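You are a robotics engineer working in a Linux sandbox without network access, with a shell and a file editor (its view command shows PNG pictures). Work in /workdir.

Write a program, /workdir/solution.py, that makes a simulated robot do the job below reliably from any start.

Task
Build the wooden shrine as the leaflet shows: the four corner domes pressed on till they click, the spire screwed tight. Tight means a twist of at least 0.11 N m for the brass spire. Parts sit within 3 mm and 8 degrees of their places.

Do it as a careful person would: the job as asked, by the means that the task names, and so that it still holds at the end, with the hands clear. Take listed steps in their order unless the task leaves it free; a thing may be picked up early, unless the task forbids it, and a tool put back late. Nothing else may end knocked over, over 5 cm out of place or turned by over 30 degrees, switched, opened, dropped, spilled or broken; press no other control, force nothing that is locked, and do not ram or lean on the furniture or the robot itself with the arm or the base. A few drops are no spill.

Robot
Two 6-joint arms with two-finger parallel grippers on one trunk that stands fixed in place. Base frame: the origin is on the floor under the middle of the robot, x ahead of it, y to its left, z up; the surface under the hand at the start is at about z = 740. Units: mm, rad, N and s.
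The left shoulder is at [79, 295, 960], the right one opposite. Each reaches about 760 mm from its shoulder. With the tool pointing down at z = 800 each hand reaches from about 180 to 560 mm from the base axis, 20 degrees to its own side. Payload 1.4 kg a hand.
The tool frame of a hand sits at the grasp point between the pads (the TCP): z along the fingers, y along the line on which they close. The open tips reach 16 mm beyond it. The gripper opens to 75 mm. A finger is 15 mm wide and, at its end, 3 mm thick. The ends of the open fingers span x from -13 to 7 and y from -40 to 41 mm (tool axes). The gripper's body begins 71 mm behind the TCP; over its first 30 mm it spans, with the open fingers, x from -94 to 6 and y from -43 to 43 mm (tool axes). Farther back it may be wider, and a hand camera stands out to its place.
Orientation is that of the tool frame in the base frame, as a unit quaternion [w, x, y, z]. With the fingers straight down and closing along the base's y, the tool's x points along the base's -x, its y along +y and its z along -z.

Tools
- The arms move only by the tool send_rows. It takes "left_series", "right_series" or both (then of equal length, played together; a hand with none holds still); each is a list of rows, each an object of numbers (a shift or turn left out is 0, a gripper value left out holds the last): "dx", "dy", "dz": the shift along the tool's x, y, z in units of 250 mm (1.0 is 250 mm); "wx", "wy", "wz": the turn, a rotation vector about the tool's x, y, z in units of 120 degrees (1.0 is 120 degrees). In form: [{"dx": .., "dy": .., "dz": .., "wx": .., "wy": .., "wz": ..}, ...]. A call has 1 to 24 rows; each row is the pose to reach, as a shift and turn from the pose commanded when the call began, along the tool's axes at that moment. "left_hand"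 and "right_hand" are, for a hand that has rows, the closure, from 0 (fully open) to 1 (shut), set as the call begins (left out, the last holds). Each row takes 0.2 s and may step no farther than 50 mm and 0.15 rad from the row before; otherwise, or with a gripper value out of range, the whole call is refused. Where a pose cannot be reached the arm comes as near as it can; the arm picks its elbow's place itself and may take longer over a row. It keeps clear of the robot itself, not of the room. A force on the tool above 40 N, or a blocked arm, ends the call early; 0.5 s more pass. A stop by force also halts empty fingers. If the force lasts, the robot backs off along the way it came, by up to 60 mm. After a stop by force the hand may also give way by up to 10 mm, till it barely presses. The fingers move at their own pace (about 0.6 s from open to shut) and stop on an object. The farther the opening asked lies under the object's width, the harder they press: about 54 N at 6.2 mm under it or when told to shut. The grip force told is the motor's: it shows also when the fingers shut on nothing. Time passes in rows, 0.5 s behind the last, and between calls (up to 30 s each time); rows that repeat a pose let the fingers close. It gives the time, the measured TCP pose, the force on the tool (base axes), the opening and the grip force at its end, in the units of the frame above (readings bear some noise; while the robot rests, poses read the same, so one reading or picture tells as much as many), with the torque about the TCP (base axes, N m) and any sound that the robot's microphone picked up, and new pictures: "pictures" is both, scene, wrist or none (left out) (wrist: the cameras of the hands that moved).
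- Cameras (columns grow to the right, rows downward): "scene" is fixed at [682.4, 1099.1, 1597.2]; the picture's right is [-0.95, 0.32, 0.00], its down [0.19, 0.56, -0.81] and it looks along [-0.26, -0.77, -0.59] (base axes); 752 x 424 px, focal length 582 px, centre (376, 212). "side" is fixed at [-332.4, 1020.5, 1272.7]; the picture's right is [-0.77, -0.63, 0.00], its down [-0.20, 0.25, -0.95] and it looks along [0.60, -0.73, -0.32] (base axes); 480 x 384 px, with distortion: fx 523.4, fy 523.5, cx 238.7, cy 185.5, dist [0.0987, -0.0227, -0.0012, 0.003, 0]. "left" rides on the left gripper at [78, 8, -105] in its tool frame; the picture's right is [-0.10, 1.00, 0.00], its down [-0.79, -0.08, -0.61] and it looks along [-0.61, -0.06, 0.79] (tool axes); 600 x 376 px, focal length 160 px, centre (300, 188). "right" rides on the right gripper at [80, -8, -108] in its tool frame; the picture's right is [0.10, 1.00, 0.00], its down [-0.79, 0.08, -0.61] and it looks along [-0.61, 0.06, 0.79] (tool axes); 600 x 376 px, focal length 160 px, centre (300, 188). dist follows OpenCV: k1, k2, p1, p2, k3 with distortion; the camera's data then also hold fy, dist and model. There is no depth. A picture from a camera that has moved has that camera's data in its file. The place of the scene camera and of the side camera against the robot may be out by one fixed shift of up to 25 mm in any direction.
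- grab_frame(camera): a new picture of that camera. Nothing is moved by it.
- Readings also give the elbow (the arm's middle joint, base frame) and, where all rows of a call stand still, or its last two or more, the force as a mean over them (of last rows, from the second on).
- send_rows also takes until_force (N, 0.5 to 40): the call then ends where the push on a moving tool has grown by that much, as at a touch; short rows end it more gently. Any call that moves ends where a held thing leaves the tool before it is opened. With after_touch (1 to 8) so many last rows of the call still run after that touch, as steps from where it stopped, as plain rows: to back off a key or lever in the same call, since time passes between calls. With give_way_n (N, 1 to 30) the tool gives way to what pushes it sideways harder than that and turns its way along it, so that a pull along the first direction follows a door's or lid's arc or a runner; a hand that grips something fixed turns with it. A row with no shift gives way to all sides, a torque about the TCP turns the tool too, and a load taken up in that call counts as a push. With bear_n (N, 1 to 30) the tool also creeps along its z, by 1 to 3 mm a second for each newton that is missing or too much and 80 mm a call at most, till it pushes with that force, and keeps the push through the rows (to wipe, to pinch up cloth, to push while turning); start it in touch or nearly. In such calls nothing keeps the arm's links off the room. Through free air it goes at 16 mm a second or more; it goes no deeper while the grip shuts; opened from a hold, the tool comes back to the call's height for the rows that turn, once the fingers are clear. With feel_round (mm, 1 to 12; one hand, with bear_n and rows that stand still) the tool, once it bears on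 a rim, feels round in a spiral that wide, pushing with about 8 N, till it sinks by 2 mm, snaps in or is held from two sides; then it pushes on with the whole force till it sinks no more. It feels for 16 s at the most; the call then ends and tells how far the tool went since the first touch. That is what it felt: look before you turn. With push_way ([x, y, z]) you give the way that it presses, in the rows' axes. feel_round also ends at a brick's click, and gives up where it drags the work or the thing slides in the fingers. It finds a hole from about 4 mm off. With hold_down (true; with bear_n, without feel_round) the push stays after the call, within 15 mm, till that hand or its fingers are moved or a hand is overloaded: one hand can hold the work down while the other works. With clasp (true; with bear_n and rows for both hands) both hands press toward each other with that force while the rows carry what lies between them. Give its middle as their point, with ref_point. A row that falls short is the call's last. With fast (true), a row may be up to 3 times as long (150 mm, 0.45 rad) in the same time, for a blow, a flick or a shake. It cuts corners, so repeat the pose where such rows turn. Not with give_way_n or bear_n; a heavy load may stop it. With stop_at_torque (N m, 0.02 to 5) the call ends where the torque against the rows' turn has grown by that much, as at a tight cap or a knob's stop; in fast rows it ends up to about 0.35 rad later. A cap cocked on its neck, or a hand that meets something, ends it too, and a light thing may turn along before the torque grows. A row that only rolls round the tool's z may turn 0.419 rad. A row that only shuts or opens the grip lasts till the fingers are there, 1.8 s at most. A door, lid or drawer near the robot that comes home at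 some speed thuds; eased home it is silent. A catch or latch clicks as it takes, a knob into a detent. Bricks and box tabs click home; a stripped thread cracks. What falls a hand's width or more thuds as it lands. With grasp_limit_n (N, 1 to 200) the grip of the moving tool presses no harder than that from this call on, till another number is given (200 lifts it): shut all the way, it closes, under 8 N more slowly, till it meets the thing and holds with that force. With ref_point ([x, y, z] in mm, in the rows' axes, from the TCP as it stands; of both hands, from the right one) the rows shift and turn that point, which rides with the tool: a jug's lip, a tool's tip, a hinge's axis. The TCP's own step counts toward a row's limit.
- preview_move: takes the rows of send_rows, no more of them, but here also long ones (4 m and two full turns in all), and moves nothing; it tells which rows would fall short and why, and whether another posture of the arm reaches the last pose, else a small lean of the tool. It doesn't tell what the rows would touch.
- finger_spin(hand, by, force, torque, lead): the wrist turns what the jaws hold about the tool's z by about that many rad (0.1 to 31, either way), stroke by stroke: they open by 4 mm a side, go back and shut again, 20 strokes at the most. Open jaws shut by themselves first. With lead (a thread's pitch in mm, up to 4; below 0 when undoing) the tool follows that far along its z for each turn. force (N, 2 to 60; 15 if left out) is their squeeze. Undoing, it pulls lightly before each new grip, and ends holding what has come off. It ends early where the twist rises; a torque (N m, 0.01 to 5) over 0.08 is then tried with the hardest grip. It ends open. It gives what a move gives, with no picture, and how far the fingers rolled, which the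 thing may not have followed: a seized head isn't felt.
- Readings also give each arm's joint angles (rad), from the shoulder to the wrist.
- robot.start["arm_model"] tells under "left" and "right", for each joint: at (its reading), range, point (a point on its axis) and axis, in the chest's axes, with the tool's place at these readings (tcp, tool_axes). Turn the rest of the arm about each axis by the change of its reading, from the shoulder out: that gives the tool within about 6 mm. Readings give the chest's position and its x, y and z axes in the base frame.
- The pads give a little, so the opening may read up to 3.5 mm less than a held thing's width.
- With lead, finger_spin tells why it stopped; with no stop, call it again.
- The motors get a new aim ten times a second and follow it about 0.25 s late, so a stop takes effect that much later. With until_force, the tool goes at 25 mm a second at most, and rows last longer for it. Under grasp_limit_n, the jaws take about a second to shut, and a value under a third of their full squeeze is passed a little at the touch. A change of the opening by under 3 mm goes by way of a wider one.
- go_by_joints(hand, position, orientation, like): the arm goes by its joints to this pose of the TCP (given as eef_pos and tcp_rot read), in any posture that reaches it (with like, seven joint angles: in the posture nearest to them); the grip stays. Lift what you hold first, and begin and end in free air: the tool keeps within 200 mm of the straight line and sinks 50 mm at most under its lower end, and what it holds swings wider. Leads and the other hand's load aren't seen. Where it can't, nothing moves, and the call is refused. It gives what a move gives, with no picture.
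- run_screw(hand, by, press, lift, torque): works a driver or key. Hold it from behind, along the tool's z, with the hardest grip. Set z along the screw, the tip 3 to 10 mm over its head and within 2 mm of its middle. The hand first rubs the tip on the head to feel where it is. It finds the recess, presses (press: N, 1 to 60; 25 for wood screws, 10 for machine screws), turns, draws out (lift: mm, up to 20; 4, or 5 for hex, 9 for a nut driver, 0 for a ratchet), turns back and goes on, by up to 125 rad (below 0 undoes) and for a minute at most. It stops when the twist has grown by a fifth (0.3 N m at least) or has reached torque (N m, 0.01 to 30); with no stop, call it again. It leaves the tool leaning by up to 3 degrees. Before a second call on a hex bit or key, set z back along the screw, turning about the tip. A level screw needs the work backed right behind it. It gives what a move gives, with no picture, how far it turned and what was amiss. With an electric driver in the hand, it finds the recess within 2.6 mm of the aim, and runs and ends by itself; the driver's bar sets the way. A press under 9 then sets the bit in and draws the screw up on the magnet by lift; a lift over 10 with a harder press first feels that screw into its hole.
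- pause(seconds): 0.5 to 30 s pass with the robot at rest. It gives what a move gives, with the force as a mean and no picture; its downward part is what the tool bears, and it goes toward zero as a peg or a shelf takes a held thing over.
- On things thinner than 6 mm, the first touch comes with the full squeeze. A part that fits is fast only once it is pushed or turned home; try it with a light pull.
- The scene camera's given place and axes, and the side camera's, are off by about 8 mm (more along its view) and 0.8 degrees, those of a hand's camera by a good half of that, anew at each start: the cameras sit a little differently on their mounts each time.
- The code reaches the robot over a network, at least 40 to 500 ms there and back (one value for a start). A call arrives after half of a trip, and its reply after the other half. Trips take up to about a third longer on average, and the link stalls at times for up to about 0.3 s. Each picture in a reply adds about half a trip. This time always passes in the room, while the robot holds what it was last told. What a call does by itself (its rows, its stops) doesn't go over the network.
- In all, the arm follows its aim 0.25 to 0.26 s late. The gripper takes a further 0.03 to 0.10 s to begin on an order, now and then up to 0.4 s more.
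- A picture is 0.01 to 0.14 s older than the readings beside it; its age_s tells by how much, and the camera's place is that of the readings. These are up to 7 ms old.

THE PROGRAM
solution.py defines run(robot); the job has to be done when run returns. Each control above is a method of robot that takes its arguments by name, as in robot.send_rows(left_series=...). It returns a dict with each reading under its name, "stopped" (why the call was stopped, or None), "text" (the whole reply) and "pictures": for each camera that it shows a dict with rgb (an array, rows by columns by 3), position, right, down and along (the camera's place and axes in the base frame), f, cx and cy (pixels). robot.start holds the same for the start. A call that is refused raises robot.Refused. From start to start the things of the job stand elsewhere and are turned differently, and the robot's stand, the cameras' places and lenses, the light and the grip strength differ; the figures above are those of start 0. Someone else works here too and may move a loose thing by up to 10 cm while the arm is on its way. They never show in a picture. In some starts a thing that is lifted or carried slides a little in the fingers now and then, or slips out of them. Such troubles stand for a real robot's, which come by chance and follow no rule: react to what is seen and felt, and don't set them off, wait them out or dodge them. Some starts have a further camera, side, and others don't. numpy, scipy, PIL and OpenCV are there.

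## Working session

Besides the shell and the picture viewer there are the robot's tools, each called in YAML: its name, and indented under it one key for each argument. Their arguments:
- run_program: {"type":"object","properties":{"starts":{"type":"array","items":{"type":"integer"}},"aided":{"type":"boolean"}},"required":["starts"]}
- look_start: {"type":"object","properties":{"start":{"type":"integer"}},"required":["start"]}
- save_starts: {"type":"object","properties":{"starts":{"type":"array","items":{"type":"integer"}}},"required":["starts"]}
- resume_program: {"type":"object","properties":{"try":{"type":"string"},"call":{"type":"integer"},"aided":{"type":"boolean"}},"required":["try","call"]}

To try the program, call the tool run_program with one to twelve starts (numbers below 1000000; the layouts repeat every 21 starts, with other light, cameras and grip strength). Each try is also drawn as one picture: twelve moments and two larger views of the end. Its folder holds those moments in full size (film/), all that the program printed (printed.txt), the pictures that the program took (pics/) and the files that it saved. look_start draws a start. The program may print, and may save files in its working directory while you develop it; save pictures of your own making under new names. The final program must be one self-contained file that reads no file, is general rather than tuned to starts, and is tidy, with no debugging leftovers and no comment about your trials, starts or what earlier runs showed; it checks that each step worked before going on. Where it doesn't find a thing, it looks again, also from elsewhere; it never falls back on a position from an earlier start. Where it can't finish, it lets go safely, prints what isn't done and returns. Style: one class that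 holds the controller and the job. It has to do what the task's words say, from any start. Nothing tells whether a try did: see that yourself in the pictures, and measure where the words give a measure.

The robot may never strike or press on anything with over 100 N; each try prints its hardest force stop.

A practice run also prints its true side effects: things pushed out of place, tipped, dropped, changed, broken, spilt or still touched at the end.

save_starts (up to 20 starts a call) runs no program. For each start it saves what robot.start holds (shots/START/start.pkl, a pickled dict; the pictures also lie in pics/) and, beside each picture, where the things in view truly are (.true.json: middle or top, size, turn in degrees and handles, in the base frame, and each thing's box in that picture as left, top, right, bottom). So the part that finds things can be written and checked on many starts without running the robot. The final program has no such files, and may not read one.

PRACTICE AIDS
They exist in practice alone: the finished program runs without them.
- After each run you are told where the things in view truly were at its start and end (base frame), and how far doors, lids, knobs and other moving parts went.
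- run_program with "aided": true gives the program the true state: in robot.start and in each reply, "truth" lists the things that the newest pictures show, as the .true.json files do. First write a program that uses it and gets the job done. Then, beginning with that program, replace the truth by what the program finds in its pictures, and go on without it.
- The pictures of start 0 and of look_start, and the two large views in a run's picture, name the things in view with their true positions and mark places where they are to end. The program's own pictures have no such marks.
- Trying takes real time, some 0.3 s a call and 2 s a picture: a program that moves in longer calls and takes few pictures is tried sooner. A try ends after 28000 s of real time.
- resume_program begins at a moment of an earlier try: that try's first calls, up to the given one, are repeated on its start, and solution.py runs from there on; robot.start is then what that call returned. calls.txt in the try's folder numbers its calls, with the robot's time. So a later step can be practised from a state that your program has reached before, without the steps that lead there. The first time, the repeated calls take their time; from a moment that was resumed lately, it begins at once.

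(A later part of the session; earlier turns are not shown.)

```bash
cd /workdir/dev; wc -l src/*.py; cat src/h_job.py
```

```text
   267 src/a_geometry.py
   130 src/b_parts.py
   194 src/c_vision.py
   453 src/d_core.py
   239 src/e_find.py
   140 src/f_plan.py
   292 src/g_handle.py
   202 src/h_job.py
  1917 total

    # The job.

    def rehearse(self, place):
        """How awkward the steps would be with the plinth at this pose, wherever the loose parts may lie."""
        kept = [(thing, thing.parent, thing.local) for thing in self.things]
        for part in self.parts:
            part.local = part.local if part.parent else None
        self.plinth.local, total = place, 0
        for part, step in zip(self.parts, self.steps):
            sort, target = part.kind, self.place(step.base) @ step.goal
            costs = self.reach_costs(sort, target[None], step.depth + 6)[0]
            if sort.symmetry < ROUND:
                self.add_crowding(costs, part, target, step.depth + 6)
            if part.parent:
                costs = by_family(sort, costs) + by_family(sort, self.hold_costs(part, self.place(part), 20))
            else:
                costs = costs[:, (target @ sort.holds)[:, 2, 2] < -0.72]
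            total += np.clip(costs.min() - 3, 0, 8 if sort is PILLAR else 40)
            part.parent, part.local = step.base, step.goal
        for thing, parent, local in kept:
            thing.parent, thing.local = parent, local
        return total

    def in_the_way(self, place):
        """The things that the plinth would meet as it slides to a pose."""
        body = moved(pose(6 * Z) @ between(self.plinth.local, place, 15, 0.15), PLINTH.blocks)
        return [thing for thing in self.known() if thing is not self.plinth
                and gaps(body, moved(self.place(thing), thing.kind.blocks), 10).min() < (4 if thing is self.board else 9)]

    def choose_site(self, home):
        """The pose for the plinth, within a short slide of where it first stood, at which the steps are easiest."""
        options = [(self.rehearse(self.plinth.local) - LEG_COST, self.plinth.local)]
        shifts = [0 * X, *moved(about(Z, np.arange(90, 271, 45) * DEG), 42 * X)]
        for shift, yaw in product(shifts, (0, -12, 12, -24, 24)) if options[0][0] > 0 else ():
            place = pose(shift) @ home @ about(Z, yaw * DEG)
            blockers = self.in_the_way(place)
            if self.board not in blockers and self.beyond_board(moved(place, PLINTH.blocks)).max() < 5:
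                options.append((self.rehearse(place) + abs(yaw) / 12 + 4 * len(blockers), place))
        return min(options, key=lambda option: option[0])[1]

    def lay_aside(self, part, spot):
        leg = self.plan(part, self.steps[self.parts.index(part)], spot)
        if leg is None:
            raise RuntimeError(f'the {part.kind.name} cannot be laid aside')
        self.carry(part, leg)

    def slide_plinth(self, place):
        if len(between(self.plinth.local, place, 8, 0.08)) > 1:
            for part in self.in_the_way(place):
                if part in self.parts:
                    self.lay_aside(part, place[:3, 3])
            start, leg = self.plinth.local, self.plan(self.plinth, record(base=None, goal=place, depth=0))
            if leg is None:
                raise RuntimeError('the plinth is out of reach')
            self.take(self.plinth, leg)
            try:
                self.steer(leg.arm, place @ inverse(start) @ self.tool(leg.arm), within=4)
            finally:
                leg.arm.trim = np.zeros(6)
                self.let_go(leg.arm, None)
                self.register(self.plinth, self.plinth.local, [self.snap(leg.arm)])

    def make_room(self, part):
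        """Brings a part within reach, by pulling it nearer or by laying aside the fewest parts that are in the way."""
        stroke = part.parent is None and part.kind in (SEAT, *TIERS) and self.plan_rake(part)
        if stroke:
            return self.rake(part, stroke)
        spot = self.middle(part)
        others = [other for other in self.parts if other is not part and other.local is not None
                  and other.parent in (None, self.board) and other.kind not in PLATES]
        others = sorted(others, key=lambda other: norm(self.middle(other) - spot))[:5]
        group = min((group for count in range(5) for group in combinations(others, count)),
                    key=lambda group: self.hold_costs(part, self.place(part), 20, *group).min() + LEG_COST * len(group))
        if not group:
            self.lose(part, 'is out of reach')
        for other in group:
            self.lay_aside(other, spot)

    def choose(self, step):
        """The free part of the step's kind that is nearest to its place. A missing one is searched for."""
        used = [other.part for other in self.steps if other.done]
        free = [part for part in self.parts if part.kind is step.kind and part not in used]
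        if all(part.local is None for part in free):
            self.search(free[:1])
        free = [part for part in free if part.local is not None]
        if not free:
            raise RuntimeError(f'the {step.kind.name} is nowhere to be seen')
        return min(free, key=lambda part: norm(self.place(part)[:3, 3] - (self.place(step.base) @ step.goal)[:3, 3]))

    def do_step(self, step):
        """Brings a part to the step's place, in as many legs as it takes, till it is seen to sit there."""
        for _ in range(7):
            part = step.part = self.choose(step)
            miss = self.misfit(part, step)
            if miss.sits:
                self.assume(part, step.base, miss.goal, spread_about(np.eye(4), 0.4, 0.3))
                if step.kind is SPIRE:
                    self.screw(step)
                step.done = True
                return
            if part.parent is step.base and abs(miss.above) < 2.5:
                self.reseat(step)
            elif leg := self.plan(part, step):
                self.carry(part, leg)
            else:
                self.make_room(part)
        raise RuntimeError(f'the {step.kind.name} does not sit right')

    def fasten_domes(self):
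        """Presses the fitted domes once more, the latest first, while one has not clicked or has popped off again."""
        fitted = [step for step in self.steps if step.kind is DOME and step.done]
        for step in fitted[::-1]:
            if self.snaps - self.pops < len(fitted):
                self.persist(self.reseat, step, attempts=2)

    def review(self):
        """Looks at the fitted parts from two sides. The step of one that has left its place is open again."""
        fitted = [step for step in self.steps if step.done and step.kind is not ROOF]
        things = self.plinth, *[step.part for step in fitted]
        scores = [self.inspect(self.middle(self.plinth) + 80 * Z, 270, (-0.8, side, 0.7), *things)[1:] for side in (0.6, -0.6)]
        for step, marks in zip(fitted, zip(*scores)):
            step.done = self.misfit(step.part, step).sits
            if not self.shows(step.part, marks):
                self.forget(step.part)

    def free_hands(self):
        """Ends what the hands were doing when a setback came."""
        for arm in self.arms:
            if arm.held:
                self.grip(arm, 0)
                self.check_grip(arm)
                self.deliver(arm)
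            elif arm.engaged:
                self.grip(arm, max(arm.opening, arm.leg.opening if arm.leg else 0))
                self.draw_back(arm)

    def persist(self, task, *arguments, attempts=8):
        """Takes a task up again after each setback, and tells whether it has been done."""
        for _ in range(attempts):
            try:
                self.free_hands()
                lost = [part for part in self.parts if part.haunts]
                if lost:
                    self.search(lost)
                task(*arguments)
                return True
            except RuntimeError as setback:
                print(f'Setback: {setback}.')
        return False

    def survey(self):
        return (all(self.persist(self.calibrate, arm, attempts=3) for arm in self.arms)
                and self.persist(self.find_board, attempts=4) and self.persist(self.find_leaflet, attempts=4)
                and self.persist(self.find_slab, self.plinth, [DARK], 43, attempts=4)
                and self.persist(self.search, self.parts, attempts=3))

    def build_storey(self, steps):
        """Does steps in their order. A small part that fails or shifts gets another turn after the others."""
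        for _ in range(3):
            for step in steps:
                if not step.done and not self.persist(self.do_step, step) and step.kind in (ROOF, *TIERS):
                    return False
                if step.kind is DOME:
                    self.fasten_domes()
            self.persist(self.review, attempts=2)
            if all(step.done for step in steps):
                return True
        return False

    def build(self):
        if not self.survey():
            return
        home = self.plinth.local
        for _ in range(2):
            self.persist(self.slide_plinth, self.choose_site(home), attempts=4)
        if self.build_storey([step for step in self.steps if step.base is self.plinth and step.kind is not ROOF]):
            self.build_storey(self.steps)
            for _ in range(2):
                self.fasten_domes()

    def finish(self):
        """Puts back what is still held, takes the hands clear and tells what is not done."""
        for arm in self.arms:
            if arm.held:
                arm.leg.tries = PATIENCE
        for arm in self.arms:
            if not self.persist(self.park, arm, attempts=3) and arm.held:
                with suppress(RuntimeError):
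                    self.let_go(arm, None)
        left = [f'the {step.kind.name} is not fitted' for step in self.steps if not step.done]
        if self.snaps - self.pops < sum(step.done for step in self.steps if step.kind is DOME):
            left.append('not every dome has clicked on')
        print('Not done: ' + '; '.join(left) + '.' if left else 'The shrine is built.')


def run(robot):
    builder = ShrineBuilder(robot)
    try:
        builder.build()
    finally:
        builder.finish()
```

```bash
cd /workdir/dev; cat src/g_handle.py
```

```text
    # Handling.

    def forget(self, part):
        leg = part.parent.leg if part.parent in self.arms else None
        part.haunts = [leg.source, (leg.step and leg.step.base, leg.goal)] if leg else [(part.parent, part.local)]
        part.parent = part.local = None
        for arm in self.arms:
            arm.held = None if arm.held is part else arm.held
        for step in self.steps:
            step.done &= step.part is not part

    def lose(self, part, why):
        if part is not self.plinth:
            self.forget(part)
        raise RuntimeError(f'the {part.kind.name} {why}')

    def confirm(self, arm, part, needed=0.36):
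        """Makes sure by sight that a part is in front of the fingers. Of a plate they see too little to tell."""
        if (self.look(arm, part)[0] or 0) < needed and part.kind not in (*PLATES, PLINTH):
            self.lose(part, 'is not where it was')

    def check_grip(self, arm):
        if arm.opening < 0.6 * arm.leg.width - 1.5:
            self.lose(arm.held, 'is not in the fingers')

    def approach(self, arm, part, local, opening):
        """Brings the tool to a pose near a part, and makes sure by sight that the part is still there."""
        expected = self.middle(part)
        self.travel(arm, self.place(part) @ local, opening)
        self.confirm(arm, part)
        shift = norm(self.middle(part) - expected)
        if shift > 15:
            raise RuntimeError(f'the {part.kind.name} has been moved')
        arm.engaged = True
        if shift > 4:
            self.glide(arm, self.within_reach(arm, self.place(part) @ local))

    def take(self, part, leg):
        arm = leg.arm
        arm.leg, leg.source, leg.tries, leg.snaps, leg.eyes = leg, (part.parent, part.local), 0, self.snaps, [arm]
        self.approach(arm, part, leg.hold @ STANDOFF, leg.opening)
        self.steer(arm, self.place(part) @ leg.hold @ pose(-(14 if part is self.plinth else 7) * Z), within=3, tries=2)
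        self.confirm(arm, part, 0.2)
        self.steer(arm, self.place(part) @ leg.hold, tries=4)
        self.grip(arm, 0)
        if arm.opening < 0.6 * leg.width - 1.5:
            self.lose(part, 'was missed by the fingers')
        offset = twist(pose(-PAD) @ inverse(self.tool(arm)) @ self.place(part) @ leg.hold @ pose(PAD)) * [1, 0, 1, 0, 1, 0]
        self.assume(part, arm, pose(PAD + offset[:3], offset[3:]) @ pose(-PAD) @ inverse(leg.hold), 0)
        rock = 2 if part.kind.symmetry == ROUND else 0.5
        self.doubt(part, spread_about(inverse(part.local) @ pose(PAD), (1, 0.4, 1), (rock, 1 + rock / 2, rock)))
        arm.held = part

    def lift(self, arm, height):
        self.steer(arm, self.within_reach(arm, pose(height * Z) @ self.tool(arm)), within=4, tries=2)
        self.check_grip(arm)
        self.look(arm, arm.held)

    def let_go(self, arm, base):
        """Eases off, opens the fingers and draws back."""
        part = arm.held
        self.glide(arm, self.tool(arm), force=0.5 + ROOF_WEIGHT * (part is self.roof))
        place = self.place(part)
        self.assume(part, base, inverse(self.place(base)) @ place, level_spread(part.kind.shape, place, 2, 3))
        arm.held = None
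        self.grip(arm, arm.leg.opening)
        self.draw_back(arm)

    def draw_back(self, arm):
        arm.engaged = False
        self.glide(arm, self.within_reach(arm, pose(4 * Z) @ self.tool(arm) @ STANDOFF), pace=9)

    def set_down(self, arm):
        part, place = arm.held, arm.leg.goal
        self.travel(arm, pose(22 * Z) @ place @ inverse(part.local))
        self.look(arm, part)
        self.check_grip(arm)
        tool, point = place @ inverse(part.local), moved(part.local, part.kind.shape.middle)
        self.steer(arm, pose(7 * Z) @ tool, point, 2)
        self.glide(arm, pose(-2 * Z) @ tool, point, 1, 3)
        self.let_go(arm, None)
        self.register(part, self.resting(part.kind, part.local))
        self.confirm(arm, part)

    def misfit(self, part, step):
        """How high a part is over a step's place, which of the like places is nearest, and whether it sits there."""
        local = inverse(self.place(step.base)) @ self.place(part)
        goals = step.goal @ about(Z, np.arange(step.kind.symmetry) * 2 * np.pi / step.kind.symmetry)
        goal = max(goals, key=lambda goal: (goal * local)[:3, :3].sum())
        shift = moved(local, step.kind.shape.middle) - moved(goal, step.kind.shape.middle)
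        angle = twist(inverse(goal) @ local)[3:5 if step.kind.symmetry == ROUND else 6]
        return record(above=shift[2], goal=goal, sits=norm(shift[:2]) < 2.4 and abs(shift[2]) < 2.5 and norm(angle) < 7 * DEG)

    def over_socket(self, arm, height):
        """The tool's pose with the held part so high over its place."""
        return self.place(arm.leg.step.base) @ pose(Z * height) @ arm.leg.goal @ inverse(arm.held.local)

    def watch(self, arm):
        """Brings the other camera to the side of the fingers, from where it shows if the held part has slid."""
        other, point, across = self.other(arm), moved(self.place(arm.held), 8 * Z), self.tool(arm)[:3, 1]
        across = across * np.sign(across @ (other.shoulder[:3, 3] - point))
        arm.leg.eyes = [other, arm] if self.face(point, 150, across + 0.5 * Z, arm.held, other) else [arm]

    def look_at_work(self, arm, part):
        return [self.look(eye, arm.leg.step.base, part)[1] for eye in arm.leg.eyes]

    def line_up(self, arm, clear):
        """Brings the held part by sight to just over its socket, by way of a height at which it is clear of it."""
        part, step = arm.held, arm.leg.step
        for number, height in enumerate((clear, step.depth + 5, step.depth + 5, None)):
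            self.look_at_work(arm, part)
            self.check_grip(arm)
            miss = self.place(part)[:3, 3] - (self.over_socket(arm, step.depth + 5) @ part.local)[:3, 3]
            if number and norm(miss * [1, 1, 0.25]) < 0.3 + 1.2 * number:
                return
            if height:
                self.steer(arm, self.within_reach(arm, self.over_socket(arm, height)), part.local[:3, 3], 1.2)
        raise RuntimeError(f'the {part.kind.name} cannot be lined up')

    def sink(self, arm, tool):
        """Lowers a part that has entered its socket for as long as it follows, and gives the height that is left."""
        part, step = arm.held, arm.leg.step
        point, up = part.local[:3, 3], self.place(step.base)[:3, 2]
        before = step.depth
        while True:
            height = (moved(self.tool(arm), point) - moved(tool, point)) @ up
            if height > before - 3 or before < step.depth and height < 3:
                return height
            if part.kind in TIERS and height < step.depth - 8 <= before:
                self.grip(arm, 0, LOOSE_GRIP)
            self.glide(arm, pose(up * (height - 9 if height > 11 else -1)) @ tool, point, 1, 4)
            before = height

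    def stir(self, arm, tool):
        """Lowers the held part. Where it stalls it is circled, leaning into its socket. Tells if it has gone in."""
        step, point = arm.leg.step, arm.held.local[:3, 3]
        foot, up = moved(tool, point), self.place(step.base)[:3, 2]
        lean = 0 if step.kind is ROOF else -2.5 if step.kind in (*TIERS, DOME, SPIRE) else 2.5
        enough = step.depth - 9 if step.kind in TIERS else 3
        sight = unit(foot - moved(tool, EYE)) * [1, 1, 0]
        centre, phase, radius = np.zeros(3), self.random.uniform(0, 2 * np.pi), 1 if step.kind is ROOF else 2.2
        self.glide(arm, pose(up * (step.depth - 4)) @ tool, point, 0.3, 3)
        for half in range(5):
            height = self.sink(arm, tool)
            if height < enough:
                return True
            inside, start = height < step.depth - 3, moved(self.tool(arm), point)
            angles = (half + np.arange(1, 8)[:, None] / 7) * np.pi
            ways = (X * np.cos(angles + phase) + Y * np.sin(angles + phase)) * ramp(angles, 0, 1.2)
            shifts = (ways + 0.5 * np.outer(ways @ sight, sight)) * (1.5 if inside else radius)
            spins = np.cross(Z, ways) * (1 if inside else lean) + Z * np.sin(2.3 * angles)
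            offsets = pose(foot + centre + shifts + up * min(height - 1, step.depth), spins * DEG) @ pose(-foot)
            self.guide(arm, offsets @ tool, point, 3 if step.kind is DOME else 1.5 + inside * half / 2)
            end = moved(self.tool(arm), point)
            centre -= 0.4 * (end - foot - 0.6 * shifts[-1]) * [1, 1, 0]
            radius = min(radius * np.clip((2 + 0.7 * half) / (norm((end - start)[:2]) + 0.1), 0.7, 1.3), 4.5)
        return self.sink(arm, tool) < enough

    def insert(self, arm):
        """Comes to the held part's place from the roomiest side, and works the part in."""
        part, step = arm.held, arm.leg.step
        clear = step.depth + (18 if part.kind in TIERS else 6)
        sides = pose([0 * X, *moved(about(Z, np.arange(8) * 45 * DEG), 15 * X)])
        tools = sides @ self.within_reach(arm, self.over_socket(arm, clear + 14))
        room = gaps(self.arm_blocks(arm, self.angles_for(arm, tools), arm.opening), self.obstacles(), 9)
        self.travel(arm, tools[room.argmax()])
        self.watch(arm)
        for attempt in range(4):
            arm.leg.snaps = self.snaps
            self.line_up(arm, clear)
            tool = pose(self.random.normal(0, (0.4, 0.4, 0)) * attempt) @ self.over_socket(arm, 0)
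            if self.stir(arm, tool) and self.is_in(arm):
                return self.leave_fitted(arm)
            self.doubt(part, self.leeway(part) * (0.15 * (attempt + 1)) ** 2)
            self.lift(arm, clear + 7 - self.misfit(part, step).above)
        raise RuntimeError(f'the {part.kind.name} does not go in')

    def press(self, arm):
        """Presses a held dome onto its pin, and tells whether it has clicked."""
        for force in (5, 8):
            if self.snaps == arm.leg.snaps:
                self.glide(arm, self.over_socket(arm, -1), arm.held.local[:3, 3], force)
        return self.snaps > arm.leg.snaps

    def is_in(self, arm):
        if arm.held.kind is DOME:
            return self.press(arm)
        self.look_at_work(arm, arm.held)
        return self.misfit(arm.held, arm.leg.step).above < arm.leg.step.depth - 2.5

    def leave_fitted(self, arm):
        """Lets go of a part in its socket and checks that it stays."""
        part, step = arm.held, arm.leg.step
        self.let_go(arm, step.base)
        self.assume(part, step.base, self.misfit(part, step).goal, spread_about(np.eye(4), 0.7, 1))
        if not self.shows(part, self.look_at_work(arm, part)):
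            self.lose(part, 'has not stayed in its place')

    @staticmethod
    def shows(part, scores):
        """Whether the scores of some views bear out a fitted part. One view alone may take a hole for a round part."""
        scores = [score for score in scores if score is not None] or [1]
        return np.mean(scores) > 0.5 if part.kind.symmetry == ROUND else max(scores) > 0.25

    def deliver(self, arm):
        """Ends the leg of a held part. After repeated setbacks, the part goes back to where it was taken from."""
        leg = arm.leg
        leg.tries += 1
        if leg.tries > PATIENCE:
            base, leg.goal = leg.source
            leg.step = base and record(kind=arm.held.kind, base=base, goal=leg.goal, depth=10)
        if leg.step:
            self.insert(arm)
        else:
            self.set_down(arm)

    def carry(self, part, leg):
        part.failures += 0.5
        self.take(part, leg)
        self.lift(leg.arm, 24)
        self.deliver(leg.arm)
        part.failures -= 0.5

    def reseat(self, step):
        """Pinches a fitted part once more, to press it home or to set it straight."""
        leg = step.part.parent is step.base and self.plan(step.part, step)
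        if not leg:
            raise RuntimeError(f'the fitted {step.kind.name} cannot be pinched')
        self.take(step.part, leg)
        leg.step, leg.goal = step, self.misfit(step.part, step).goal
        if step.kind is DOME:
            self.press(leg.arm)
        else:
            self.watch(leg.arm)
            self.steer(leg.arm, self.over_socket(leg.arm, 0), tries=2)
        self.leave_fitted(leg.arm)

    def rake(self, part, stroke):
        """Sets a fingertip on a flat part, pulls it along, and looks where it has got to."""
        arm, local = stroke.arm, inverse(self.place(part)) @ stroke.tool
        self.approach(arm, part, inverse(self.place(part)) @ pose(25 * Z) @ stroke.tool, 0)
        tool = pose(moved(self.place(part) @ local, stroke.point) - moved(stroke.tool, stroke.point)) @ stroke.tool
        self.steer(arm, pose(7 * Z) @ tool, stroke.point, 3)
        for shift, force in ((-Z, 1), (-Z, 3), (stroke.way - Z, 3), (stroke.way, 0), (stroke.way + 25 * Z, 0)):
            self.glide(arm, pose(shift) @ tool, stroke.point, force, 5)
        arm.engaged = False
        part.local = stroke.place
        self.forget(part)
        self.search([part])

    def plan_strokes(self, part):
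        """The arm, the hold and the range of turns about the spire's axis that suit best."""
        costs = self.hold_costs(part, self.place(part), 5).reshape(2, ROUND, -1)
        worst = np.maximum.accumulate([np.roll(costs, count, 1) for count in range(11)])[1:]
        worst += 9 / np.arange(1, 11)[:, None, None, None]
        count, number, hold = np.unravel_index(worst.argmin(), (10, 2, len(SPIRE.holds)))
        if np.isinf(worst.min()):
            raise RuntimeError('the spire cannot be turned')
        return self.arms[number], SPIRE.holds[hold], (count + 1) * 15 * DEG

    def screw(self, step):
        """Turns the spire stroke by stroke till the twist is well over what the same turn takes with open fingers."""
        part = step.part
        arm, hold, stroke = self.plan_strokes(part)
        turns = np.linspace(0, -stroke, 2 * int(stroke / 0.18) + 3)[1:].reshape(-1, 2)

        def roll(angles):
            lead = pose(0.5 * (moved(arm.aim, PAD) - moved(arm.reading, PAD)))
            self.send(arm, [lead @ self.readings_for(arm, tool) for tool in self.place(part) @ about(Z, angles) @ hold])
            return arm.torque[2]

        self.approach(arm, part, hold @ STANDOFF, 44)
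        self.steer(arm, self.place(part) @ hold)
        tight = np.median([roll(angles) for angles in turns]) + TIGHT_TWIST
        stalls = 0
        for _ in range(int(1.5 * THREAD / stroke) + 2):
            roll(turns.ravel()[::-1])
            self.look(arm, part, self.roof)
            self.steer(arm, self.place(part) @ hold, within=1.2)
            self.grip(arm, 0)
            if arm.opening < 15:
                self.lose(part, 'is not in the fingers')
            for angles in turns:
                step.turned += stroke / len(turns)
                if roll(angles) > tight:
                    stalls += 1 if step.turned < 0.8 * THREAD else 3
                    break
            self.grip(arm, 44)
            if stalls >= 3:
                return self.draw_back(arm)
        raise RuntimeError('the spire does not come tight')
```

```bash
cd /workdir/dev; cat src/b_parts.py; cat src/f_plan.py
```

```text
# The kit.

TABLE = 740
BOARD_HALF, BOARD_HEIGHT = np.array([160, 400]), 9
TABLE_REACH = np.array([[-220, -605], [420, 590]])
ROOM = corners(box(GROUND, -60, 0, 450, 900, 230, 280) + box(GROUND, -60, 900, 900, 50, 0, -660))
UNSEEN_ROOM = corners(box(GROUND, 0, 2000, 900, 50, 0, -610) + box(GROUND, 0, 1030, 100, 900, 760))
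BENCH = corners(box(GROUND, 808, 882, 138, 490) + box(GROUND, 890, 1700, 45, 45))
ROUND = 24


def clearance(bodies, blocks, limit):
    """The room left around an arm in each of some postures. The robot keeps its jaws well off its own bench."""
    return np.minimum(gaps(bodies, blocks, limit), gaps(bodies[:, [2, 7, 9]], BENCH, limit + 28) - 28)


def kind(name, material, body, blocks, symmetry=1, pinches=(), rests=()):
    """A sort of part. A pinch is (point, widths along x and y, cost); a rest is a way that can point down."""
    grasps = []
    for point, widths, cost in pinches:
        for step, lean in product(range(0, ROUND, 1 if symmetry == ROUND else 6), range(-180, 180, 10)):
            width = widths[step % 12 != 6]
            if width:
                hold = pose(point, Z * step * 15 * DEG) @ about(Y, -lean * DEG) @ DOWN @ pose(-PAD)
                spots = moved(inverse(hold), corners(blocks)) - EYE
                unseen = 12 * max((spots[..., 0] / spots[..., 2].clip(1)).max() - 0.05, 0) + 3 * ramp(norm(spots).min(), 85, 50)
                least = step % (ROUND // symmetry)
                family = (*moved(about(Z, (least - step) * 15 * DEG), point).round().astype(int), least, lean)
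                grasps.append((hold, width, cost + min(unseen, 6) * (body.radius < 100), family))
    if grasps and symmetry < ROUND:
        hands = {width: corners(PALM + fingers(width + 4)) for width in {grasp[1] for grasp in grasps}}
        room = gaps(np.array([moved(hold, hands[width]) for hold, width, _, _ in grasps]), corners(blocks), 2)
        grasps = [grasp for grasp, gap in zip(grasps, room) if gap > 1]
    holds, widths, costs, families = zip(*grasps) if grasps else ((), (), (), ())
    poses, feet = [], body.points if rests else corners(blocks)
    for down in (-Z, *rests):
        rest = pose(spin=Rotation.align_vectors([-Z], [down])[0].as_rotvec())
        poses.append(pose(-np.r_[moved(rest, body.middle)[:2], moved(rest, feet)[..., 2].min()]) @ rest)
    return record(name=name, material=material, shape=body, blocks=corners(blocks), symmetry=symmetry, rests=poses,
                  holds=np.array(holds), widths=np.array(widths), costs=np.array(costs, float),
                  families=np.unique(families, axis=0, return_inverse=True)[1].ravel())


def by_family(sort, costs):
    """The least cost in each family of holds, which are the same but for the part's symmetry."""
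    order = np.argsort(sort.families)
    return np.minimum.reduceat(costs[..., order], np.unique(sort.families[order], return_index=True)[1], -1)


def turned_kind(name, profile, pinch_height, rests):
    radius = max(r for _, r in profile)
    blocks = tapered((0, radius), (pinch_height + 6, radius), profile[-1])
    return kind(name, BRASS, shape(lathe(BRASS, *profile), spacing=2), blocks,
                ROUND, [(Z * pinch_height, (2 * radius, 2 * radius), 0)], rests)


def plate_kind(name, half, height, spots):
    slabs = box(LIGHT, 0, height, 3, half)
    return kind(name, LIGHT, shape(slabs), slabs, 2, [((0, y, z), (6, 0), cost) for y, z, cost in spots], [X])


def tier_kind(name, a, b):
    body = shape(box(DARK, 0, 12, a - 1.4, b - 1.4) + box(DARK, 12, 13, a, b)
                 + loft(DARK, rect(13, a, b), rect(20, a - 6.2, b - 8.3)), [rect(20, 6.4, 6.4)], 2)
    pinches = [(Z * 12, (2 * a, 2 * b * (b < 33)), 0)] + [((0, y, 12), (2 * a, 0), 1) for y in (b / 2, -b / 2)]
    return kind(name, DARK, body, box(DARK, 0, 20, a, b), 2, pinches, [Z])


POSTS = [(63, 58), (63, -58), (-31, 58), (-31, -58)]
RACKS = box(LIGHT, 9, 22, 13, 100, -30, -245.5) + box(LIGHT, 9, 22, 13, 112, 45, -245.5) \
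    + box(LIGHT, 9, 25, 16, 96, 125, -295.5)
BOARD_SLABS = RACKS + box(GROUND, 0, BOARD_HEIGHT, *BOARD_HALF)
SHEET = loft(PAPER, rect(0, 1, 210), rect(262, 1, 210, 152))
ROOF_SLABS = box(LIGHT, 0, 12, 67, 78) + box(DARK, 12, 70, 6, 6)

BOARD = kind('board', LIGHT, shape(RACKS, spacing=4), BOARD_SLABS)
LEAFLET = kind('leaflet', PAPER, shape(SHEET, spacing=8), SHEET + box(PAPER, 0, 40, 80, 200, 110))
PLINTH = kind(
    'plinth', DARK,
    shape(box(DARK, 13, 34, 83.8, 81.8) + box(DARK, 9, 13, 88.6, 86.6),
          [rect(34, 6.7, 6.7, *post) for post in POSTS] + [rect(34, 3.3, 45.4, 63), rect(34, 20.5, 25.5, 18)]
          + [ring for y in (58, -58) for ring in (rect(34, 33.4, 3.3, 16, y), circle(34, 9.5, -66, y))], 3.5),
    box(DARK, 0, 13, 89, 87) + box(DARK, 13, 26, 84, 82) + box(DARK, 26, 34, 40, 82, -44) + box(DARK, 26, 34, 22, 82, 62)
    + box(DARK, 26, 34, 22, 28, 18, 53.7) + box(DARK, 26, 34, 22, 28, 18, -53.7),
    1, [((18, y, 35.5), (0, 56), 0) for y in (53.7, -53.7)] + [((61.5, 0, 35.5), (45, 0), 0)])
ROOF = kind(
    'roof', LIGHT,
    shape(ROOF_SLABS + lathe(BRASS, (70, 2.5), (84, 2.5)),
          [circle(12, 4.5, x - 16, y) for x, y in POSTS] + [rect(12, 2.75, 29.4, -54)], 3),
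    ROOF_SLABS + box(BRASS, 70, 84, 3, 3), 1, [(Z * 42, (12, 12), 0), (Z * 58, (12, 12), 0.2)])
PILLAR = kind(
    'pillar', DARK,
    shape(box(DARK, 0, 12, 6.3, 6.3) + box(DARK, 12, 35, 11, 11) + box(DARK, 117.3, 127.3, 11, 11)
          + lathe(DARK, (35, 8.5), (41.5, 7.1), (48, 8.9), (101, 6.8), (104, 8.8), (108.6, 6.9), (117.3, 10.2))
          + lathe(BRASS, (127.3, 4), (148, 4))),
    box(DARK, 0, 127, 11, 11) + box(BRASS, 127, 148, 4, 4), 4, [(Z * 124.5, (22, 22), 0)], [X])
SEAT = kind(
    'seat', RED,
    shape(box(BRASS, 0, 18.2, 20, 25) + loft(RED, rect(18.2, 18, 23), rect(23, 18, 23), rect(26, 14, 19))),
    box(RED, 0, 26, 20, 25), 2, [(Z * 18, (40, 50), 0)], [X, Y, Z])
CREST = kind(
    'crest', BRASS,
    shape(loft(BRASS, *[rect(z, 2.5, half) for z, half in ((0, 29), (13, 29), (24, 22), (32, 12), (35, 2))])),
    box(BRASS, 0, 35, 2.5, 29), 1, [(Z * 22, (5, 0), 0), ((0, 13, 19.5), (5, 0), 1), ((0, -13, 19.5), (5, 0), 1)], [X, -X])
SCREEN = plate_kind('back screen', 45, 112, [(y, z, abs(y) / 100) for y in (0, 32, -32) for z in (98, 82)])
RAILING = plate_kind('railing', 33, 48, [(0, 39, 0), (22, 39, 0.5), (-22, 39, 0.5)])
PLATES = SCREEN, RAILING, CREST
LAMP = turned_kind('lamp', [(0, 9), (8.2, 9), (11, 3.9), (17.2, 5.3), (23.6, 3.9), (28.2, 10.4), (36.5, 10.5)],
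                   30, [X - 0.04 * Z, Z])
DOME = turned_kind('dome', [(0, 10.8), (6, 10.8), (10.8, 11.7), (16.5, 10.4), (23, 2.5), (26, 2.9), (30.7, 0.3)],
                   12, [X - 0.08 * Z, X + 0.23 * Z, X + 0.68 * Z])
SPIRE = turned_kind('spire', [(0, 12), (2, 12), (5, 8), (9.8, 12.8), (19, 13), (26, 6.8), (27, 8.5), (31.5, 3.7),
                              (42, 0.5)], 13, [X - 0.06 * Z, X + 0.52 * Z])
TIERS = [tier_kind('large tier', 28.5, 40), tier_kind('middle tier', 23, 32), tier_kind('small tier', 17.5, 24)]

# The leaflet's steps: part, what it goes on, its place there, how deep it goes in, and its slot in the racks.
STEPS = (
    [(SEAT, PLINTH, pose((18, 0, 28)), 6, None), (SCREEN, PLINTH, pose((63, 0, 24)), 10, (45, -300, 12))]
    + [(RAILING, PLINTH, pose((16, y, 24), Z * np.pi / 2), 10, (-30, slot, 12)) for y, slot in ((58, -191), (-58, -299))]
    + [(LAMP, PLINTH, pose((-66, y, 27)), 7, None) for y in (58, -58)]
    + [(PILLAR, PLINTH, pose((x, y, 22)), 12, (125, -217 - 52 * i, 13)) for i, (x, y) in enumerate(POSTS)]
    + [(ROOF, PLINTH, pose((16, 0, 149)), 21, None)]
    + [(DOME, ROOF, pose((x - 16, y, 12)), 9, None) for x, y in POSTS]
    + [(tier, ROOF, pose(Z * z), 70 - z, None) for tier, z in zip(TIERS, (12, 32, 52))]
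    + [(SPIRE, ROOF, pose(Z * 75), 9, None), (CREST, ROOF, pose((-54, 0, 4)), 8, (45, -175, 14))])
STOCKED_RACKS = kind('board', LIGHT, shape(
    RACKS + [(material, *np.split(hull + slot, 2)) for sort, _, _, _, slot in STEPS if slot
             for material, hull in zip(sort.shape.materials, sort.shape.hulls)], spacing=6), BOARD_SLABS)

    # Planning.

    def reach_costs(self, sort, places, rises):
        """How awkward each hold is for each arm with the part at each place; infinite where it is out of reach."""
        tools = places[:, None] @ sort.holds
        leans = np.arctan2(-tools[..., 2, 0], -tools[..., 2, 2])
        place, hold = np.nonzero((tools[..., 2, 2] < 0.1) & (moved(tools, (102, 0, -98))[..., 2] > TABLE))
        tools, costs = tools[place, hold], np.full((len(places), 2, len(sort.holds)), np.inf)
        stations = tools, pose(np.outer(np.broadcast_to(rises, len(places)), Z))[place] @ tools
        for number, arm in enumerate(self.arms if len(tools) else ()):
            room = np.min([joint_room(self.angles_for(arm, station)) for station in stations], 0)
            cost = sort.costs[hold] + 0.8 * (leans[place, hold] - 15 * DEG) ** 2 + (0.25 / room) ** 2
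            costs[place, number, hold] = np.where(room > 0.06, cost, np.inf)
        return costs

    def add_crowding(self, costs, part, place, rise, *absent):
        """Adds to the costs at one place how near each hold brings the arm to other things."""
        blocks = self.obstacles(part, *absent)
        for row, arm in zip(costs, self.arms):
            hold = np.nonzero(np.isfinite(row))[0]
            for lift, back in ((1.5, 0), (7, 0), (4, 25), (4, 50), (rise, 0)):
                if len(hold):
                    tools = pose(Z * lift) @ place @ part.kind.holds[hold] @ pose(-Z * back)
                    body = self.arm_blocks(arm, self.angles_for(arm, tools), part.kind.widths[hold] + JAW_ROOM)
                    gap = np.minimum(gaps(body[:, :6], blocks, 25) / 2, clearance(body[:, :10], blocks, 12.5))
                    row[hold] += np.where(gap > 0.8, (3 / gap) ** 2, np.inf)
                    hold = hold[gap > 0.8]

    def hold_costs(self, part, place, rise, *absent):
        costs = self.reach_costs(part.kind, place[None], rise)[0]
        self.add_crowding(costs, part, place, rise, *absent)
        return costs

    def free_places(self, part, shunned):
        """Random poses in which the part could be set down flat, well clear of other things and of a shunned spot."""
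        sort = part.kind
        spots = self.random.uniform([235, -1, 0], [520, 1, 0], (6000, 3))
        spots[:, 1] = spots[:, 1] * 120 + spots[:, 1] ** 3 * 360
        spots[:, 2] = self.floor(spots)
        rests = np.array(sort.rests)[self.random.integers(-2, len(sort.rests), len(spots)).clip(int(sort is PILLAR))]
        places = pose(spots, np.outer(self.random.uniform(-np.pi, np.pi, len(spots)), Z)) @ rests
        body = moved(places, sort.blocks)
        beyond = self.beyond_board(body)
        good = ((beyond.max((1, 2)) < -6) | (beyond.min((1, 2)) > 8)) & self.on_table(body, 12).all((1, 2))
        if shunned is not None:
            good &= norm(body - shunned).min((1, 2)) > 180
        blocks = self.obstacles(part)
        blocks = blocks[blocks[..., 2].max(1) > TABLE + BOARD_HEIGHT + 4]
        return places[good][gaps(body[good], blocks, 16) > 15][:200]

    def plan(self, part, step, shunned=None):
        """The first leg of the best way to a step's place. With a spot to shun, it ends on the table away from that."""
        sort, base = part.kind, self.place(step.base)
        places = np.array([self.place(part), base @ step.goal])
        if sort not in (*PLATES, PLINTH):
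            places = np.concatenate([places, self.free_places(part, shunned)])
        rises = np.r_[20, step.depth + 6, np.full(len(places) - 2, 20)]
        for count in (2, len(places)):
            costs, checked = self.reach_costs(sort, places[:count], rises[:count]), set()
            costs += self.random.uniform(0, part.failures, costs.shape[1:])
            costs[1] += 3 * ramp((places[1] @ sort.holds)[:, 2, 2], -0.6, 0)
            costs[2:] += 1.5 * (places[2:count, 2:3, 2:3] < 0.9)
            best = by_family(sort, costs).reshape(count, -1)
            legs = np.array([(row + best).min(1) + LEG_COST for row in best])
            while True:
                if shunned is not None:
                    legs[0, 1] = legs[1, 0] = np.inf
                totals, before = dijkstra(legs, indices=1, return_predecessors=True)
                way = [0]
                while before[way[-1]] >= 0:
                    way.append(before[way[-1]])
                if checked >= set(way):
                    break
                for stop in set(way) - checked:
                    self.add_crowding(costs[stop], part, places[stop], rises[stop])
                    best[stop] = by_family(sort, costs[stop]).ravel()
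                    legs[stop] = legs[:, stop] = (best[stop] + best).min(1) + LEG_COST
                    checked.add(stop)
            if totals[0] < (2 * LEG_COST + 3 if count < len(places) else np.inf):
                number, family = divmod((best[0] + best[way[1]]).argmin(), best.shape[1] // 2)
                take, give = (np.where(sort.families == family, costs[stop, number], np.inf).argmin() for stop in way[:2])
                goal = places[way[1]] @ sort.holds[give] @ inverse(sort.holds[take])
                return record(arm=self.arms[number], hold=sort.holds[take], width=sort.widths[take], cost=totals[0],
                              opening=sort.widths[take] + JAW_ROOM * (2 if sort is SCREEN else 1),
                              step=step if way[1] == 1 else None, goal=inverse(base) @ goal if way[1] == 1 else goal)
        return None

    def rake_ends(self, part):
        """Where the part slides to when a point of its top is pulled along: that point's start, its way, and the pose."""
        sort, start = part.kind, self.place(part)
        blocks, lifted = self.obstacles(part), pose(Z * (13 if self.on_edge(sort, start) else 5))
        room = min(gaps(moved(lifted @ start, sort.blocks)[None], blocks, 4)[0] - 0.5, 3)
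        ends = []
        for pinch in np.unique(moved(start @ sort.holds, PAD).round(), axis=0):
            tip = pinch + Z * (50 - cast([(sort.shape, start)], pinch + 50 * Z, -Z[None])[0][0])
            strides, places = moved(about(Z, np.arange(ROUND) * 15 * DEG), 10 * X), np.array([start] * ROUND)
            for count in range(15):
                tips = tip + count * strides
                levers = (tips - moved(places, sort.shape.middle)) * [1, 1, 0]
                spins = np.cross(levers, strides) / (norm(levers)[:, None] ** 2 + 0.3 * sort.shape.radius ** 2)
                places = pose(tips + strides, spins) @ pose(-tips) @ places
                body = moved(lifted @ places, sort.blocks)
                free = (gaps(body, blocks, 4) > room) & self.on_table(body, 12).all((1, 2))
                if not free.any():
                    break
                strides, places = strides[free], places[free]
                ends += [(tip, (count + 1) * stride, place) for stride, place in zip(strides, places)]
        return ends

    def rake_posture(self, part, tip, way, place):
        """The arm, and the pose of its shut hand, that can best lead a fingertip along a way."""
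        yaws, leans, rolls = np.array(list(product(range(-180, 180, 10), range(0, 80, 5), range(-90, 91, 30)))).T * DEG
        turns = about(Z, yaws) @ about(Y, -leans) @ DOWN @ about(Z, rolls)
        points = FINGERTIPS[moved(turns, FINGERTIPS)[..., 2].argmin(1)]
        stations = pose(tip + [0 * Z, way, 25 * Z])[:, None] @ turns @ pose(-points)
        blocks, options = self.obstacles(part), []
        for arm in self.arms:
            angles = self.angles_for(arm, stations)
            room = joint_room(angles).min(0)
            for i in np.argsort(-room)[:min((room > 0.04).sum(), 300)]:
                if clearance(self.arm_blocks(arm, angles[:, i], 0), blocks, 10).min() > 8:
                    options.append(record(arm=arm, tool=stations[0, i], point=points[i], way=way, place=place,
                                          cost=(0.25 / room[i]) ** 2 + leans[i] ** 2))
        return min(options, key=lambda option: option.cost, default=None)

    def plan_rake(self, part):
        """How to pull a flat part that no hold reaches to where one does."""
        ends = self.rake_ends(part)
        if ends:
            costs = self.reach_costs(part.kind, np.array([place for _, _, place in ends]), 20)
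            costs += np.array([norm(way) / 100 for _, way, _ in ends])[:, None, None]
            best = np.argsort(costs.min((1, 2)))[:150]
            for i in best:
                self.add_crowding(costs[i], part, ends[i][2], 20)
            for i in sorted(best, key=lambda i: costs[i].min())[:8]:
                stroke = np.isfinite(costs[i].min()) and self.rake_posture(part, *ends[i])
                if stroke:
                    return stroke
        return None
```

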